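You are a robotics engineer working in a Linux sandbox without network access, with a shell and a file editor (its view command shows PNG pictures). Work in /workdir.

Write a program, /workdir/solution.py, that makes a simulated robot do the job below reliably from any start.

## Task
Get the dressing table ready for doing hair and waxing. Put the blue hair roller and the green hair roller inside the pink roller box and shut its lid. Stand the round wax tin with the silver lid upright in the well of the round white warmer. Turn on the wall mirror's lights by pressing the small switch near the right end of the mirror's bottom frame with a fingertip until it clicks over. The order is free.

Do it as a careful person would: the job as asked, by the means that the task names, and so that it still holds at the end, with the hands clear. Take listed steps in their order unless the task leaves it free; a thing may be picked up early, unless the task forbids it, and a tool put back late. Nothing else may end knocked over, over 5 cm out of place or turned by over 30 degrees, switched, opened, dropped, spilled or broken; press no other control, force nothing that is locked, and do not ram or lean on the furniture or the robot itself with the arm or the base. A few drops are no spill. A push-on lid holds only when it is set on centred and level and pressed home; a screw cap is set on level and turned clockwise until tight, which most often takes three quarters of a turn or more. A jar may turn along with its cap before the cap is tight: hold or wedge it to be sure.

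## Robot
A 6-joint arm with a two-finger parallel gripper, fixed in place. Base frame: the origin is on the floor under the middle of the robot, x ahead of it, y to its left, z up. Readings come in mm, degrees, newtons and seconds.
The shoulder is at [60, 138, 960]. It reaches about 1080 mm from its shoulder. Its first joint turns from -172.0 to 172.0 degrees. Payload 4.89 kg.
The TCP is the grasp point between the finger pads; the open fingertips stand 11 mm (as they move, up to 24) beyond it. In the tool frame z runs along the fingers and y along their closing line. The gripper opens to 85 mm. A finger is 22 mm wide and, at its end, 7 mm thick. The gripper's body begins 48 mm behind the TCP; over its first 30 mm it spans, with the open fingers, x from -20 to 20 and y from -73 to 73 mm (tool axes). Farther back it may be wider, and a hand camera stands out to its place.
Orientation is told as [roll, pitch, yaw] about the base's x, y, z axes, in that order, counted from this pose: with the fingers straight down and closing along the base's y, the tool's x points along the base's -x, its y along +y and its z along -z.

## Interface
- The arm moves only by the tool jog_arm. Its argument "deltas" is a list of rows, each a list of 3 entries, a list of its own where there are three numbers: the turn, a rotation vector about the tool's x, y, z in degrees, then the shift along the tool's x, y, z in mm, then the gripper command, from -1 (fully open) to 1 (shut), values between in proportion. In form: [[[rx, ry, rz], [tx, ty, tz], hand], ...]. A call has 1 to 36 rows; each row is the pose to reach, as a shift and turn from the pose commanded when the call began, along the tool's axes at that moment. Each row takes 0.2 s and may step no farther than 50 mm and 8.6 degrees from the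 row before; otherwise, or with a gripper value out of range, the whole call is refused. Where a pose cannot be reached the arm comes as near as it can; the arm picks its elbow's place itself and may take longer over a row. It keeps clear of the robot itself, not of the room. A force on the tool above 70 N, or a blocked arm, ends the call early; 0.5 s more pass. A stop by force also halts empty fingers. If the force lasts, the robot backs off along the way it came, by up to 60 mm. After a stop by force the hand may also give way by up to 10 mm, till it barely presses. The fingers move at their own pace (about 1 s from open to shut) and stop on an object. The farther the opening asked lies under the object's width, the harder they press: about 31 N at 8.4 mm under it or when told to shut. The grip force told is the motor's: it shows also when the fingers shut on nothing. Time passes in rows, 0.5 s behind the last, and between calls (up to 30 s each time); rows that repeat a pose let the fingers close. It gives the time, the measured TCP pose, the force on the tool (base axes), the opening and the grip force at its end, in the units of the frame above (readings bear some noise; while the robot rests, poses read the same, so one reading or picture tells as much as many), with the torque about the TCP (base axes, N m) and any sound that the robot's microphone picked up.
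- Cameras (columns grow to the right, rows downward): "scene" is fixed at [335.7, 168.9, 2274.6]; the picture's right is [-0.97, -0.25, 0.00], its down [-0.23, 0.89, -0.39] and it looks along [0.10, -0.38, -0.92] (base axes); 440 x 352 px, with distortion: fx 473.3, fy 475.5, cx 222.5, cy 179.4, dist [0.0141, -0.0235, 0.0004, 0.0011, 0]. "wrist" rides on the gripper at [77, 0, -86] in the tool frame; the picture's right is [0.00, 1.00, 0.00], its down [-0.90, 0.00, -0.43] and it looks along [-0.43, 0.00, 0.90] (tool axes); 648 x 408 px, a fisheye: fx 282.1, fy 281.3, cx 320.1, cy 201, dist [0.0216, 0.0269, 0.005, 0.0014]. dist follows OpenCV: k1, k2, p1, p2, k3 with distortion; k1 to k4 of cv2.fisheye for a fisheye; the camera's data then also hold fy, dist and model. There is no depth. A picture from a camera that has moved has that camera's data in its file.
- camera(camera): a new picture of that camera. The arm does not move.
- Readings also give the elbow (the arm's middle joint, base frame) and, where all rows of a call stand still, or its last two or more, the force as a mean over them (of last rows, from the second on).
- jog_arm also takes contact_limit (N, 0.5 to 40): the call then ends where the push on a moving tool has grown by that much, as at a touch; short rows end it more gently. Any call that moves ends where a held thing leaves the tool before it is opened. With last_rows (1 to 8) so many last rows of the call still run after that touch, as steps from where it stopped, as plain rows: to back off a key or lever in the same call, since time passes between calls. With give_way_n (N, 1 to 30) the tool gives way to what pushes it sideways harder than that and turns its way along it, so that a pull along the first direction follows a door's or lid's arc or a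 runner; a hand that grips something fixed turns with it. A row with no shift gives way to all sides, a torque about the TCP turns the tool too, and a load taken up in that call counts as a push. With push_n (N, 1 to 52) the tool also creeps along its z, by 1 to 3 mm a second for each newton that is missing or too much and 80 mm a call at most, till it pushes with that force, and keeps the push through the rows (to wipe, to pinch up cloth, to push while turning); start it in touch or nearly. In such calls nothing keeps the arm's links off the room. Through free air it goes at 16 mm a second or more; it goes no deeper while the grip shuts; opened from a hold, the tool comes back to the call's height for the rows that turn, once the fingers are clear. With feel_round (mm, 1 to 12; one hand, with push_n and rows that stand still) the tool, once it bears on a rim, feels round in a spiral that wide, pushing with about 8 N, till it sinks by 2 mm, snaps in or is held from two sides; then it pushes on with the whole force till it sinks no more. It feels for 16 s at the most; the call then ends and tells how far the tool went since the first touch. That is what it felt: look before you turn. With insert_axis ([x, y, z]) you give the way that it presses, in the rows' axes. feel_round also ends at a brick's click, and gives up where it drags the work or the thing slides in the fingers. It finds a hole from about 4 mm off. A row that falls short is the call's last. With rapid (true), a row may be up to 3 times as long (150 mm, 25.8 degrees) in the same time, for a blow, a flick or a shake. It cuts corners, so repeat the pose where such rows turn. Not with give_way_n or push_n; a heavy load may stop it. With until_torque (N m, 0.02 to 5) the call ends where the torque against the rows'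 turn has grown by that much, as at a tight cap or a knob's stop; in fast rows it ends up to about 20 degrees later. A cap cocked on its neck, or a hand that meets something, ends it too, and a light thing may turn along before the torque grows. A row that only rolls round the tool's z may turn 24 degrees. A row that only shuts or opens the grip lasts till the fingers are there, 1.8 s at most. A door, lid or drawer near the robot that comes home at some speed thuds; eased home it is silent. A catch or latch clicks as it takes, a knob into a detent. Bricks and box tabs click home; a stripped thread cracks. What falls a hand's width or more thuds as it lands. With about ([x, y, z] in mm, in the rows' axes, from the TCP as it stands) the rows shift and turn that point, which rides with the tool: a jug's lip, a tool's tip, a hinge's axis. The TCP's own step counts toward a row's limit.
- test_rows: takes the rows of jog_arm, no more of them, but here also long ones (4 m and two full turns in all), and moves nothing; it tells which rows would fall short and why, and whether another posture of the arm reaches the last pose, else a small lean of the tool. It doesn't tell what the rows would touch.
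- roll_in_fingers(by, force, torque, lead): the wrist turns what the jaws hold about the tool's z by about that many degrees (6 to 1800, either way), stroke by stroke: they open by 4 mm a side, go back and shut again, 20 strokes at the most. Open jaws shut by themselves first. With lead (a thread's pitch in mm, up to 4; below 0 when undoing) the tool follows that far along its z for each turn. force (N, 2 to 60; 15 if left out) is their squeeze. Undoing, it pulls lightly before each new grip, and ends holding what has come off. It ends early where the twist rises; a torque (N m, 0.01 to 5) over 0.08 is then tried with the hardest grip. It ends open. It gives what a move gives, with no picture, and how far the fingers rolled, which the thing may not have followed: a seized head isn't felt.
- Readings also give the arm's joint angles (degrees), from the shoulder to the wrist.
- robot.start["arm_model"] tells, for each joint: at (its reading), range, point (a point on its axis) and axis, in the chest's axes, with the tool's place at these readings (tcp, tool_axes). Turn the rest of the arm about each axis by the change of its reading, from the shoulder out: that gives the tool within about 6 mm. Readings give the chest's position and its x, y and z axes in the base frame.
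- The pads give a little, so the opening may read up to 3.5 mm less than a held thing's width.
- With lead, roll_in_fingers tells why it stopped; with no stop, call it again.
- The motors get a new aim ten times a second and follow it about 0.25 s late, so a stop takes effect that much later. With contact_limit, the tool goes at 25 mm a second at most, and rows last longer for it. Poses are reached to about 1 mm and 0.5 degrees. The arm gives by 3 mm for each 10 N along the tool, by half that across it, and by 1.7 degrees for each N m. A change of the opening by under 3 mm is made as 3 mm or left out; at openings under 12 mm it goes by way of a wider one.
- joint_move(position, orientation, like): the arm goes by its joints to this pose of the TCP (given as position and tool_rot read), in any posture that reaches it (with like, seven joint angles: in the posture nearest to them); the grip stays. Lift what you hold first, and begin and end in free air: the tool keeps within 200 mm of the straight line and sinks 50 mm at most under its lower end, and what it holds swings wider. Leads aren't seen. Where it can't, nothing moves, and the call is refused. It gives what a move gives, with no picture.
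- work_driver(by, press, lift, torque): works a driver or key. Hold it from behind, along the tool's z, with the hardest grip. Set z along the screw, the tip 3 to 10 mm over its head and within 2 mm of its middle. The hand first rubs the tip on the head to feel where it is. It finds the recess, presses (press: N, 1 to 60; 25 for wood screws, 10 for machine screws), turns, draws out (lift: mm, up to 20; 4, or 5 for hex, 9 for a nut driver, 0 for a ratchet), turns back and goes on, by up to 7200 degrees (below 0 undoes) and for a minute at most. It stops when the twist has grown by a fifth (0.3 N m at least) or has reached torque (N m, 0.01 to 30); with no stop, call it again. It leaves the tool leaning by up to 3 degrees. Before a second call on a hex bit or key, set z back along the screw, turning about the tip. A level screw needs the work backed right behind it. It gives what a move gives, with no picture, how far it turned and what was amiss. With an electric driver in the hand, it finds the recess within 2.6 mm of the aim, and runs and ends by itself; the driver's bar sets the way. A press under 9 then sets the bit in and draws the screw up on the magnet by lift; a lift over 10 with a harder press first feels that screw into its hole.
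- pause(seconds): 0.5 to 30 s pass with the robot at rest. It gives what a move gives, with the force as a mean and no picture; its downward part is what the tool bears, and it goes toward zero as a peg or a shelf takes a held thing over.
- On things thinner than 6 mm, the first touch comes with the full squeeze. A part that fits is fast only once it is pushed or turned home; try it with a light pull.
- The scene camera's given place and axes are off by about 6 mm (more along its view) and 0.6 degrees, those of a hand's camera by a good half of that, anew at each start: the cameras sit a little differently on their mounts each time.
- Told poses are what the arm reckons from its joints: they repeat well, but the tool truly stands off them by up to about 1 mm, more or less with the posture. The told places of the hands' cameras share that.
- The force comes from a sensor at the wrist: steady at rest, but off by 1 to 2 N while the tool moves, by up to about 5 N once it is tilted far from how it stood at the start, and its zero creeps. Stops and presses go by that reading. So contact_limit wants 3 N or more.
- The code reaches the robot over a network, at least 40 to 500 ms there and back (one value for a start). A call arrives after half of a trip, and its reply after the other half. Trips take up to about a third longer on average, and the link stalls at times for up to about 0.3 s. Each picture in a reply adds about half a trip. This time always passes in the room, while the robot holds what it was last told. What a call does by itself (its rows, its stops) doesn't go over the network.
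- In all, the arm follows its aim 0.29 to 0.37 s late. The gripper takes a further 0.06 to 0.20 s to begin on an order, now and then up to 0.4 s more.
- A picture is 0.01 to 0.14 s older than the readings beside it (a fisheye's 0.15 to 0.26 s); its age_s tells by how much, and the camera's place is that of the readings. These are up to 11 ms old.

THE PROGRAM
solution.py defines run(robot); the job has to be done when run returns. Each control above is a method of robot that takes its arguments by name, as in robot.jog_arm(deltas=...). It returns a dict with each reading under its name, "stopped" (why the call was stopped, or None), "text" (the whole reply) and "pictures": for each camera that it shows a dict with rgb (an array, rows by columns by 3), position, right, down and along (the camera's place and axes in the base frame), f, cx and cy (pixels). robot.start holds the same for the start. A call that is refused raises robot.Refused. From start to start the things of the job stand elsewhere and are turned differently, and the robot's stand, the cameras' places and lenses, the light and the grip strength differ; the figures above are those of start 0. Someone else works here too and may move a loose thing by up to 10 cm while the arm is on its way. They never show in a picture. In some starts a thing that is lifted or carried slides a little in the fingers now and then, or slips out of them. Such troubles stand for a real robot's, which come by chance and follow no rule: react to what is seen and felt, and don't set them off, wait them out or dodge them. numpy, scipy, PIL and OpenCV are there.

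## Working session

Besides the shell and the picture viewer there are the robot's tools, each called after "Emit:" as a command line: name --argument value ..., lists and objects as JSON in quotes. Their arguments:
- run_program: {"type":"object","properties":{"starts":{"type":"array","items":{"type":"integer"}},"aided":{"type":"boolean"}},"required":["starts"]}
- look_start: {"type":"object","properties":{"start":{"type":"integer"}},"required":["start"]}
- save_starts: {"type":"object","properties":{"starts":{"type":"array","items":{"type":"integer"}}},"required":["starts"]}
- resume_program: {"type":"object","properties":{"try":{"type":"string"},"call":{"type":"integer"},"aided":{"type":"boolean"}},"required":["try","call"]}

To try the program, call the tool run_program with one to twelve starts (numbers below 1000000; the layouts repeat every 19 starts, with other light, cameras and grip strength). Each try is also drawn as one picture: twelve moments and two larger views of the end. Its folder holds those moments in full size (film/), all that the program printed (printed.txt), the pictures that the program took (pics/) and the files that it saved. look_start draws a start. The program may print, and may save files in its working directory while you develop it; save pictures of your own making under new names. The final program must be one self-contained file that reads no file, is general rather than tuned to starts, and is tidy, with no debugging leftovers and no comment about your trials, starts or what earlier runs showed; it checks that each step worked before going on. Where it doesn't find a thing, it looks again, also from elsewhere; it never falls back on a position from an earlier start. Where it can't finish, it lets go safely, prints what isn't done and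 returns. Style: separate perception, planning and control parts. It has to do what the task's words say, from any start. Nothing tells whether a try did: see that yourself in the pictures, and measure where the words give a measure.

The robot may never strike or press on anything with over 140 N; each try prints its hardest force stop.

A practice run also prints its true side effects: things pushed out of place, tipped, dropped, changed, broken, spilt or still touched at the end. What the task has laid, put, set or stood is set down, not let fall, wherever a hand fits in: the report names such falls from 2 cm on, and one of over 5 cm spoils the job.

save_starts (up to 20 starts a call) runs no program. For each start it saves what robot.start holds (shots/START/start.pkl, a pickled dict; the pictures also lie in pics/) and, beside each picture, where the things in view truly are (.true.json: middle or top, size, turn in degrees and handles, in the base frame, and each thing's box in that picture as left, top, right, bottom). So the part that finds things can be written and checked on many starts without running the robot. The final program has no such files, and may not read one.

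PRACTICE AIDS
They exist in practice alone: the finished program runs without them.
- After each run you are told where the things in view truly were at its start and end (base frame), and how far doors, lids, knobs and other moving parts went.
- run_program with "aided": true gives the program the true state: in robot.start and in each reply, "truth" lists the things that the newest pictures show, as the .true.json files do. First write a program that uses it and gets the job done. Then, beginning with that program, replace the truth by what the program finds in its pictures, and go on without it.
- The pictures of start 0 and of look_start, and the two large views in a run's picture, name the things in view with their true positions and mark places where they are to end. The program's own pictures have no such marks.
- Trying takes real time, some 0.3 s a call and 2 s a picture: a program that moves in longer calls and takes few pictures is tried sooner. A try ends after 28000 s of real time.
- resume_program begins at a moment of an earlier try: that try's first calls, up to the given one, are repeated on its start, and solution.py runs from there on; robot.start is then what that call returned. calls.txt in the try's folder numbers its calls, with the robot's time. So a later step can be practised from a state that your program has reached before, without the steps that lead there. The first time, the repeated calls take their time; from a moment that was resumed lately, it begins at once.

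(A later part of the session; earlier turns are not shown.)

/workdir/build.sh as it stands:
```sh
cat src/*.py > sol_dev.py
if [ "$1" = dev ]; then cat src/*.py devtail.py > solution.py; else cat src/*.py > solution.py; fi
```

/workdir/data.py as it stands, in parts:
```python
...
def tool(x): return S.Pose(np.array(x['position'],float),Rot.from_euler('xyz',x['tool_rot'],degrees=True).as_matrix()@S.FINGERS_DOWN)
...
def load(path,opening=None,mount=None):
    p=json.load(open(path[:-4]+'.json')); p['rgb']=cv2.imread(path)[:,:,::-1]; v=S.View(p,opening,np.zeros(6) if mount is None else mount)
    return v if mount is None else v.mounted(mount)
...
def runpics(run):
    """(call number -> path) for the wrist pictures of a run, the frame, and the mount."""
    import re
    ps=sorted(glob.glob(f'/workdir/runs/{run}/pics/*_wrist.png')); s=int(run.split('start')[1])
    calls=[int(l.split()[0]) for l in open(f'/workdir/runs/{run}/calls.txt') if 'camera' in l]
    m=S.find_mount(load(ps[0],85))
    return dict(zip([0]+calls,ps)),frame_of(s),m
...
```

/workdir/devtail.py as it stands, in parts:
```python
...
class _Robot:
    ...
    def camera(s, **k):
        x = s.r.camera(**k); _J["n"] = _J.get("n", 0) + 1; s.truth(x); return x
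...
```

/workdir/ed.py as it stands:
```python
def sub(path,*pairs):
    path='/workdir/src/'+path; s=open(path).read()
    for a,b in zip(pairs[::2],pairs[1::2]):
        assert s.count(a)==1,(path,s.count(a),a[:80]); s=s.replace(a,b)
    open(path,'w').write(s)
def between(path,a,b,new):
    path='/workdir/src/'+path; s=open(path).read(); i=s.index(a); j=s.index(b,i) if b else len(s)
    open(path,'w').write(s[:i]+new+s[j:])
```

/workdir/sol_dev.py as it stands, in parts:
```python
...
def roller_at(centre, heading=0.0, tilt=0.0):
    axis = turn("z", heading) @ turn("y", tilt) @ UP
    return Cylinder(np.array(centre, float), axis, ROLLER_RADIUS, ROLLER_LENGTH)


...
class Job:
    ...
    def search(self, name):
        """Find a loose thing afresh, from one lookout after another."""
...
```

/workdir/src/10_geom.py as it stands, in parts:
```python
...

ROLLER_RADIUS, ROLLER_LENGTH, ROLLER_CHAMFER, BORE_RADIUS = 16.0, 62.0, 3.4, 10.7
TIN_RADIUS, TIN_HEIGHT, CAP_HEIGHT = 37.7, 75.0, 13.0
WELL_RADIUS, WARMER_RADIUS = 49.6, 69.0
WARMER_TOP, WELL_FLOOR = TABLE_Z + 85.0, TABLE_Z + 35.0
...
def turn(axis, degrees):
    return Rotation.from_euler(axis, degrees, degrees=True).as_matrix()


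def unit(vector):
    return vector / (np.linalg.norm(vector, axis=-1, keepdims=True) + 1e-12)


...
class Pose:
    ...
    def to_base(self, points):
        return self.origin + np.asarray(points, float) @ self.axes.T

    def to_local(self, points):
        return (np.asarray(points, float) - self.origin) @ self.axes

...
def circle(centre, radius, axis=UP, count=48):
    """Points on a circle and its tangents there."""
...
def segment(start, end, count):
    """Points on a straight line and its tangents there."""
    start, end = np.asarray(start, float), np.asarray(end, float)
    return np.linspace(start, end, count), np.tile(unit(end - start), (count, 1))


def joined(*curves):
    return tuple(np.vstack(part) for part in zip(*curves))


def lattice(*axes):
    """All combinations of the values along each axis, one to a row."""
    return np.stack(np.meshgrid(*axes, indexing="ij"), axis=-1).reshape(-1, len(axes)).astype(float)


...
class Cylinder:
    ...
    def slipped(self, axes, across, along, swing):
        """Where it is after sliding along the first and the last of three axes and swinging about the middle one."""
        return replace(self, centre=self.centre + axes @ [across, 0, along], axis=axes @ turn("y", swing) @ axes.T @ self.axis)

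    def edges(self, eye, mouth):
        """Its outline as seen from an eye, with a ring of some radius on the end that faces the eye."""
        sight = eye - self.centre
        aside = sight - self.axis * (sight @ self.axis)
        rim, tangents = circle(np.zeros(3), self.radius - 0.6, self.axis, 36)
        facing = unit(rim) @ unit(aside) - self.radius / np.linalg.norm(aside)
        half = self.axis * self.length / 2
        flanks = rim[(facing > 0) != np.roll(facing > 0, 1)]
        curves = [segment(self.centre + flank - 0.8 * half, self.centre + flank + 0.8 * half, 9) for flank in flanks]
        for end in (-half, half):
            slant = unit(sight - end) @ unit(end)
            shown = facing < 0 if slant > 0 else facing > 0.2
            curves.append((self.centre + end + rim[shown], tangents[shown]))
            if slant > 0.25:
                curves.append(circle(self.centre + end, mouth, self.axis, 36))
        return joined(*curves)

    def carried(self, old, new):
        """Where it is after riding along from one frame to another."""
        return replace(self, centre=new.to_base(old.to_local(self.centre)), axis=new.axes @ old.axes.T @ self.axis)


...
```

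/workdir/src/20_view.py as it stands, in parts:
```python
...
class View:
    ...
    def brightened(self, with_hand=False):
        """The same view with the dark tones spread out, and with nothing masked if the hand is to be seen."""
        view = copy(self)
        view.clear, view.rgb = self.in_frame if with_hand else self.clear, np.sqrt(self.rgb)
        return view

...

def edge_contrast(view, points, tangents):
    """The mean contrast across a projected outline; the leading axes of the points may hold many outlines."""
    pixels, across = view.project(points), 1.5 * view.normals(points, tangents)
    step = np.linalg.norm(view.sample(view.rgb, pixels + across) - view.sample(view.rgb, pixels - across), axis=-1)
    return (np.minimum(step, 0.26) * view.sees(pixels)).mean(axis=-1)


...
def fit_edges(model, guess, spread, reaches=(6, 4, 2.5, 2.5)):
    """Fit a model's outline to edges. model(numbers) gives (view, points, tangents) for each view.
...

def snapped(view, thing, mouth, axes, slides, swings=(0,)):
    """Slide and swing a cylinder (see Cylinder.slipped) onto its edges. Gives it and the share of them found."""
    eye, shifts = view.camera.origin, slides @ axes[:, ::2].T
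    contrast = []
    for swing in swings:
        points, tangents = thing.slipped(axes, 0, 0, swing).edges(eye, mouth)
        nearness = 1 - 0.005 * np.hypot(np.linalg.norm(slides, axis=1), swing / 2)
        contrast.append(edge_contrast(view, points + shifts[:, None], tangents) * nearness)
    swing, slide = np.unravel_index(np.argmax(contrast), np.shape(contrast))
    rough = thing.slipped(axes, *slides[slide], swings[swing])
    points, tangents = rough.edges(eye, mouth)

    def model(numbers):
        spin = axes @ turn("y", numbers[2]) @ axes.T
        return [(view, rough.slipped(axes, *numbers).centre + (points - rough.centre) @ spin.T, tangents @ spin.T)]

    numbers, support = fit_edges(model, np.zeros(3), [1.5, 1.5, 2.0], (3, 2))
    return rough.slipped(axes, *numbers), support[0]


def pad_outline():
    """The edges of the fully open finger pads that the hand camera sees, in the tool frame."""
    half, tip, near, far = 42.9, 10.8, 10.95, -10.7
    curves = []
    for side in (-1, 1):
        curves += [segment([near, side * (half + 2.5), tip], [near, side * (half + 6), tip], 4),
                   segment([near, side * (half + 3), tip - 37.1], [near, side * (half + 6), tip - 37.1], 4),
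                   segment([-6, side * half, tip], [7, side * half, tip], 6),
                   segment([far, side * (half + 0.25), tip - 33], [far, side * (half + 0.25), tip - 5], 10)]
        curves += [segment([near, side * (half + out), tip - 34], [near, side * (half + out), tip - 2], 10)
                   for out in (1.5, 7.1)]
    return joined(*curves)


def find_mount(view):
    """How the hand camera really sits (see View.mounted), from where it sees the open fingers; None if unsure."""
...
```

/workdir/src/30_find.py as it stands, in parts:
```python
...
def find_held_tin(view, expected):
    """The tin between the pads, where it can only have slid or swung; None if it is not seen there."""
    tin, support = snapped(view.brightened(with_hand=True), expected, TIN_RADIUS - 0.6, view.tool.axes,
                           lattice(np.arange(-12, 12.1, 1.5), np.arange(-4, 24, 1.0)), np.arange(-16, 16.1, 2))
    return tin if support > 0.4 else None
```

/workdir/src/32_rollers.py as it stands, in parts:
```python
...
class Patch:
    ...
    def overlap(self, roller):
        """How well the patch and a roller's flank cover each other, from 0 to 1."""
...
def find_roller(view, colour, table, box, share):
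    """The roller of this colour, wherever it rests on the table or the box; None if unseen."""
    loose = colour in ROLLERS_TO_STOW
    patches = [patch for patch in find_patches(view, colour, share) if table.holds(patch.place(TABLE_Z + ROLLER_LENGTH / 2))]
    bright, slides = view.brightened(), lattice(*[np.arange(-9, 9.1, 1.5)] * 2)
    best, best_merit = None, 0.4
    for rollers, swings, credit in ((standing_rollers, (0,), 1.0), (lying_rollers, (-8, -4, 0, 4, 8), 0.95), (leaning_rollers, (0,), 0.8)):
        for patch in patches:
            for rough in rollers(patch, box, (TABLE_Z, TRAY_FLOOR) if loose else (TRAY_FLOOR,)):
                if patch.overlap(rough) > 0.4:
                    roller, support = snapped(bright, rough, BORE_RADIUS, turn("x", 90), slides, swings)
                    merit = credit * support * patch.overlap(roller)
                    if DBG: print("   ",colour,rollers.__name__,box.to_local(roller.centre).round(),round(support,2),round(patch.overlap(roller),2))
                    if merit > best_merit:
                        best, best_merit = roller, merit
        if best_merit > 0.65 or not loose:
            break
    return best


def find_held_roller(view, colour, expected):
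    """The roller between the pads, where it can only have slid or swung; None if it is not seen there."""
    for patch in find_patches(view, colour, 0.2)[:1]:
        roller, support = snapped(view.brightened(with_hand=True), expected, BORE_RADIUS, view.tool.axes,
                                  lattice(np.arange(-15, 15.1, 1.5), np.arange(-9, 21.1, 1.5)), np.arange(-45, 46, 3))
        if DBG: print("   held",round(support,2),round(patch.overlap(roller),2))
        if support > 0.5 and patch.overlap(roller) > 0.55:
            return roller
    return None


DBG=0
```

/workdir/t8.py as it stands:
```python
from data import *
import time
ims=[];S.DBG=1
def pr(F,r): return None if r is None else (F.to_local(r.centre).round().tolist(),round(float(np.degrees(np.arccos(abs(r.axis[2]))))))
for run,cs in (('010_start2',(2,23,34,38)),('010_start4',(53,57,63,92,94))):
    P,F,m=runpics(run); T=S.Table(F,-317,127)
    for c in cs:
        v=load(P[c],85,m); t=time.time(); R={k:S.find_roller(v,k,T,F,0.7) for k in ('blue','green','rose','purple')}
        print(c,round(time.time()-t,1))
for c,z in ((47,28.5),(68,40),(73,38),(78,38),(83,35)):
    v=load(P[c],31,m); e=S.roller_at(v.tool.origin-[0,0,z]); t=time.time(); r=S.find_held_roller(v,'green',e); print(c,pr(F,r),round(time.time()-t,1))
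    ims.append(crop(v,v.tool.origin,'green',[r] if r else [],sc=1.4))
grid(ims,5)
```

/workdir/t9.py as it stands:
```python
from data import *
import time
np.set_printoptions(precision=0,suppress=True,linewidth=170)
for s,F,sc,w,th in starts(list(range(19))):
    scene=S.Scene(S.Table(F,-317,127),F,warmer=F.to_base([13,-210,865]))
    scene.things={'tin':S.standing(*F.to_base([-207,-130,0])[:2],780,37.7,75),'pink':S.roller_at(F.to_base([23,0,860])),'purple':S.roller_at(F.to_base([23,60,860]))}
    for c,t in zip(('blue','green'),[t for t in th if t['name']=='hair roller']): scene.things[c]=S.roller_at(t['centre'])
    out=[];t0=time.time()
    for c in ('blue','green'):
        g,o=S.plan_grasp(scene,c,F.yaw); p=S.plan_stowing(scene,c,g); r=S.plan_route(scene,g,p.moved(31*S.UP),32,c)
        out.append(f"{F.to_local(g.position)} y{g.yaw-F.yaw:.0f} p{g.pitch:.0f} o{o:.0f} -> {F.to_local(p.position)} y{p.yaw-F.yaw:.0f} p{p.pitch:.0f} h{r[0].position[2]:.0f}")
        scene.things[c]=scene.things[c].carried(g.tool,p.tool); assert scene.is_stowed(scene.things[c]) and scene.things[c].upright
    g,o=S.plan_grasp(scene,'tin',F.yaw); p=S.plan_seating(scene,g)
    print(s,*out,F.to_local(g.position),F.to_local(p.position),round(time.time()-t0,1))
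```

```bash
cd /workdir; cat > e1.py <<'E'
from ed import *
sub('10_geom.py','16.0, 62.0, 3.4, 10.7','16.0, 62.0, 3.4, 11.1')
between('10_geom.py','    def edges(self','    def carried','''    def edges(self, eye, bevel, mouth):
        """Its outline as seen from an eye, its ends bevelled, with a ring on the end that faces the eye."""
        sight, half = eye - self.centre, self.axis * self.length / 2
        aside = sight - self.axis * (sight @ self.axis)
        outward, tangents = circle(np.zeros(3), 1.0, self.axis, 36)
        grazing = min(self.radius / np.linalg.norm(aside), 1.0)
        flanks = [self.centre + (self.radius - 0.4) * Rotation.from_rotvec(angle * self.axis).apply(unit(aside))
                  for angle in np.arccos(grazing) * np.array([-1, 1])]
        curves = [segment(flank - 0.8 * half, flank + 0.8 * half, 9) for flank in flanks]
        facing = outward @ unit(aside) - grazing
        for end in (-half, half):
            slant = unit(sight - end) @ unit(end)
            shown = facing < 0 if slant > 0 else facing > 0.2
            curves.append((self.centre + end - bevel * unit(end) + (self.radius - bevel) * outward[shown], tangents[shown]))
            if slant > 0.25:
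                curves.append(circle(self.centre + end, mouth, self.axis, 36))
        return joined(*curves)

''')
sub('20_view.py','def snapped(view, thing, mouth,','def snapped(view, thing, looks,',
'"""Slide and swing a cylinder (see Cylinder.slipped) onto its edges. Gives it and the share of them found."""',
'''"""Slide and swing a cylinder (see Cylinder.slipped) onto its edges; looks is its bevel and mouth.

    Gives the cylinder and the share of its edges that were found.
    """''',
'0, 0, swing).edges(eye, mouth)','0, 0, swing).edges(eye, *looks)','rough.edges(eye, mouth)','rough.edges(eye, *looks)')
sub('10_geom.py','ROLLER_RADIUS, ROLLER_LENGTH, ROLLER_CHAMFER, BORE_RADIUS = 16.0, 62.0, 3.4, 11.1','ROLLER_RADIUS, ROLLER_LENGTH, ROLLER_CHAMFER = 16.0, 62.0, 3.4',
'WELL_RADIUS, WARMER_RADIUS =','ROLLER_LOOKS, TIN_LOOKS = (1.4, 11.1), (0.6, TIN_RADIUS - 0.6)  # the bevel of the ends and the radius of the ring on them\nWELL_RADIUS, WARMER_RADIUS =')
sub('30_find.py','expected, TIN_RADIUS - 0.6,','expected, TIN_LOOKS,')
sub('32_rollers.py','rough, BORE_RADIUS,','rough, ROLLER_LOOKS,','expected, BORE_RADIUS,','expected, ROLLER_LOOKS,')
E
python e1.py; sh build.sh dev; python t8.py | grep -v rollers; cat > t16.py <<'E'
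from data import *
import re
for s in range(1,7):
    run=f'010_start{s}'; P,F,m=runpics(run)
    ms=[x for x in (S.find_mount(load(P[c],85)) for c in sorted(P)[:3]) if x is not None]; m=np.median(ms,axis=0)
    L=open(f'runs/{run}/log.txt').read().split('\n')
    for a,b in zip(L,L[1:]):
        if 'find_held_tin' in b and 'TRUE' in a:
            c=int(re.search(r'c(\d+)',b).group(1)); k=re.search(r'in lid \[(.*?)\] t(\d+)',a); p=np.array(eval(k.group(1)),float)+[0,0,6.5-37.5]
            v=load(P[c],75,m); e=S.Cylinder(v.tool.origin-[0,0,20],S.UP,S.TIN_RADIUS,75)
            r,sup=S.snapped(v.brightened(True),e,S.TIN_LOOKS,v.tool.axes,S.lattice(np.arange(-12, 12.1, 1.5), np.arange(-4, 24, 1.0)), np.arange(-16, 16.1, 2))
            print(s,c,v.tool.to_local(F.to_base(p)).round(),k.group(2),(F.to_local(r.centre)-p).round(1),round(np.degrees(np.arccos(r.axis[2]))),round(sup,2),'old',b.split('->')[1])
E
python t16.py
```

```text
2 0.2
23 0.4
34 0.3
38 0.2
53 0.4
57 0.1
63 0.2
92 0.4
94 0.4
   held 0.78 0.76
47 ([-24.0, 59.0, 896.0], 1) 0.5
   held 0.91 0.67
68 ([-18.0, 53.0, 873.0], 1) 0.3
   held 0.73 0.59
73 ([-13.0, 53.0, 913.0], 24) 0.5
   held 0.93 0.63
78 ([-17.0, 46.0, 920.0], 23) 0.5
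   held 0.84 0.67
83 ([-23.0, 59.0, 891.0], 1) 0.5
1 67 [ 1.  1. 21.] 0 [-1.5 -1.   1.4] 1 0.85 old  [11.6, -211.7, 916.5] tilt 1 (0.3s)
2 138 [ 2.  2. 21.] 0 [-0.1 -1.7  1.6] 0 0.72 old  [12.7, -212.2, 918.8] tilt 0 (0.3s)
3 50 [ 1. -1. 21.] 0 [-1.8  1.   0.2] 0 0.66 old  [8.6, -210.0, 919.0] tilt 0 
4 126 [ 1.  1. 23.] 0 [-2.1 -0.4  2.8] 0 0.73 old  [11.5, -210.3, 917.5] tilt 0 (0.3s)
5 60 [-0.  0. 24.] 1 [7.2 0.3 0.9] 18 0.69 old  [12.8, -208.8, 916.6] tilt 0 
6 75 [-1.  0. 20.] 0 [-1.7 -0.1  1.1] 0 0.7 old  [6.7, -210.8, 922.1] tilt 0 (0.3s)
```

```bash
cd /workdir; cat > e1.py <<'E'
from ed import *
between('20_view.py','def snapped(','def pad_outline','''def snapped(view, thing, looks, axes, slides, swings=(0,)):
    """Slide and swing a cylinder (see Cylinder.slipped) onto its edges; looks is its bevel and mouth.

    Gives the cylinder and the share of its edges that were found.
    """
    eye, shifts = view.camera.origin, slides @ axes[:, ::2].T
    width = max(1.5, BLURW * view.focal[0] / np.linalg.norm(thing.centre - eye))

    def nearness(slide, swing):
        return 1 - NEAR * np.hypot(np.linalg.norm(slide, axis=-1), swing / 2)

    def polished(start):
        points, tangents = thing.slipped(axes, 0, 0, start[2]).edges(eye, *looks)

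        def model(numbers):
            spin = axes @ turn("y", numbers[2] - start[2]) @ axes.T
            return [(view, thing.slipped(axes, *numbers).centre + (points - thing.centre) @ spin.T, tangents @ spin.T)]

        numbers, support = fit_edges(model, start, [1.5, 1.5, 2.0], (3, 2))
        merit = edge_contrast(*model(numbers)[0]) * support[0] * nearness(numbers[:2], numbers[2])
        return merit, thing.slipped(axes, *numbers), support[0]

    starts = []
    for swing in swings:
        points, tangents = thing.slipped(axes, 0, 0, swing).edges(eye, *looks)
        merit = edge_contrast(view, points + shifts[:, None], tangents, width) * nearness(slides, swing)
        starts.append((merit.max(), *slides[merit.argmax()], swing))
    return max((polished(start[1:]) for start in sorted(starts)[-4:]), key=lambda fit: fit[0])[1:]


BLURW, NEAR = 1.0, 0.005
''')
sub('20_view.py','def edge_contrast(view, points, tangents):','def edge_contrast(view, points, tangents, width=1.5):','1.5 * view.normals','width * view.normals')
E
python e1.py; sh build.sh dev; cat > t17.py <<'E'
from t14 import D,S,np,Pool
from data import *
import re
T=[]
for s in range(1,7):
    run=f'010_start{s}'; P,F,m=runpics(run)
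    ms=[x for x in (S.find_mount(load(P[c],85)) for c in sorted(P)[:3]) if x is not None]; m=np.median(ms,axis=0)
    L=open(f'runs/{run}/log.txt').read().split('\n')
    for a,b in zip(L,L[1:]):
        if 'find_held_tin' in b and 'TRUE' in a:
            c=int(re.search(r'c(\d+)',b).group(1)); k=re.search(r'in lid \[(.*?)\] t(\d+)',a); p=np.array(eval(k.group(1)),float)+[0,0,6.5-37.5]
            v=load(P[c],75,m); T.append((v,v.tool.to_local(F.to_base(p))))
def ev(par):
    S.BLURW,S.NEAR=par; E=[];G=[]
    for s,c,col,v,loc,t in D:
        e=S.roller_at(v.tool.origin-[0,0,np.clip(loc[2],28,38)])
        r,sup=S.snapped(v.brightened(True),e,S.ROLLER_LOOKS,v.tool.axes,S.lattice(np.arange(-15,15.1,1.5),np.arange(-9,21.1,1.5)),np.arange(-45,46,3))
        d=v.tool.to_local(r.centre)-loc; E.append([d[0],d[2],np.degrees(np.arccos(r.axis[2]))-t])
    for v,loc in T:
      for z in (20,12):
        e=S.Cylinder(v.tool.origin-[0,0,z],S.UP,S.TIN_RADIUS,75)
        r,sup=S.snapped(v.brightened(True),e,S.TIN_LOOKS,v.tool.axes,S.lattice(np.arange(-12, 12.1, 1.5), np.arange(-4, 24, 1.0)), np.arange(-16, 16.1, 2))
        d=v.tool.to_local(r.centre)-loc; G.append([d[0],d[2],np.degrees(np.arccos(r.axis[2]))])
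    return par,np.abs(E).mean(0).round(2),np.abs(E).max(0).round(1),np.mean(G,0).round(2),np.abs(G).max(0).round(1)
with Pool(2) as p:
    for r in p.map(ev,[(b,n) for b in (0.6,1.0,1.4) for n in (0.005,0.01)]): print(*r)
E
OMP_NUM_THREADS=1 python t17.py
```

```text
(0.6, 0.005) [1.04 0.76 0.45] [2.4 5.2 1.3] [ 1.3  -1.49  0.58] [1.9 2.4 1.1]
(0.6, 0.01) [1.03 0.79 0.44] [2.4 5.2 1.3] [ 1.29 -1.49  0.58] [1.9 2.4 1.1]
(1.0, 0.005) [1.21 1.14 1.43] [ 3.9  5.2 12.4] [ 1.1  -1.36  0.49] [1.9 2.  0.7]
(1.0, 0.01) [0.99 0.77 0.49] [2.4 5.2 1.3] [ 1.1  -1.36  0.49] [1.9 2.  0.7]
(1.4, 0.005) [2.33 2.62 3.05] [15.1 16.7 30. ] [ 1.11 -1.36  0.5 ] [2.  2.  0.7]
(1.4, 0.01) [0.99 1.21 0.73] [ 2.3 11.2  7. ] [ 1.15 -1.39  0.52] [2.  2.1 1.1]
```

```bash
cd /workdir; cat > e1.py <<'E'
from ed import *
sub('20_view.py','def edge_contrast(view, points, tangents, width=1.5):','def edge_contrast(view, points, tangents):','width * view.normals','1.5 * view.normals',
'    width = max(1.5, BLURW * view.focal[0] / np.linalg.norm(thing.centre - eye))\n','','1 - NEAR *','1 - 0.008 *','tangents, width) *','tangents) *','BLURW, NEAR = 1.0, 0.005\n','')
sub('32_rollers.py','''                    if DBG: print("   ",colour,rollers.__name__,box.to_local(roller.centre).round(),round(support,2),round(patch.overlap(roller),2))\n''','',
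'''        if DBG: print("   held",round(support,2),round(patch.overlap(roller),2))\n''','','DBG=0\n','','patch.overlap(roller) > 0.55','patch.overlap(roller) > 0.5')
E
python e1.py; sh build.sh dev; python t8.py; OMP_NUM_THREADS=1 timeout 500 python t9.py 2>&1 | tail -5
```

```text
2 0.2
23 0.2
34 0.1
38 0.1
53 0.2
57 0.1
63 0.2
92 0.2
94 0.2
47 ([-24.0, 59.0, 896.0], 1) 0.4
68 ([-18.0, 53.0, 873.0], 1) 0.4
73 ([-15.0, 53.0, 904.0], 17) 0.4
78 ([-17.0, 46.0, 920.0], 23) 0.4
83 ([-23.0, 59.0, 891.0], 1) 0.4
14 [-156.   78.  839.] y60 p-12 o56 -> [-26.  30. 888.] y0 p-12 h919 [-175.  -25.  840.] y20 p0 o56 -> [-24. -48. 889.] y0 p0 h920 [-207. -130.  840.] [  13. -210.  875.] 2.8
15 [-277.  -81.  840.] y-10 p0 o56 -> [-24.  30. 889.] y0 p0 h920 [-223.  -42.  840.] y-50 p0 o56 -> [-24. -48. 889.] y0 p0 h920 [-207. -130.  840.] [  13. -210.  875.] 2.3
16 [-151.   -9.  840.] y0 p0 o56 -> [-24.  30. 889.] y0 p0 h920 [-213.   23.  840.] y0 p0 o56 -> [-24. -48. 889.] y0 p0 h920 [-207. -130.  840.] [  13. -210.  875.] 2.9
17 [-177.   91.  839.] y70 p-12 o56 -> [-26.  30. 888.] y0 p-12 h919 [-296. -192.  840.] y0 p0 o56 -> [-24. -48. 889.] y0 p0 h928 [-207. -130.  840.] [  13. -210.  875.] 3.5
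18 [-180.  -46.  840.] y40 p0 o56 -> [-24.  30. 889.] y0 p0 h920 [-271.   70.  839.] y40 p-12 o56 -> [-25. -31. 888.] y45 p-12 h919 [-207. -130.  840.] [  13. -210.  875.] 2.4
```

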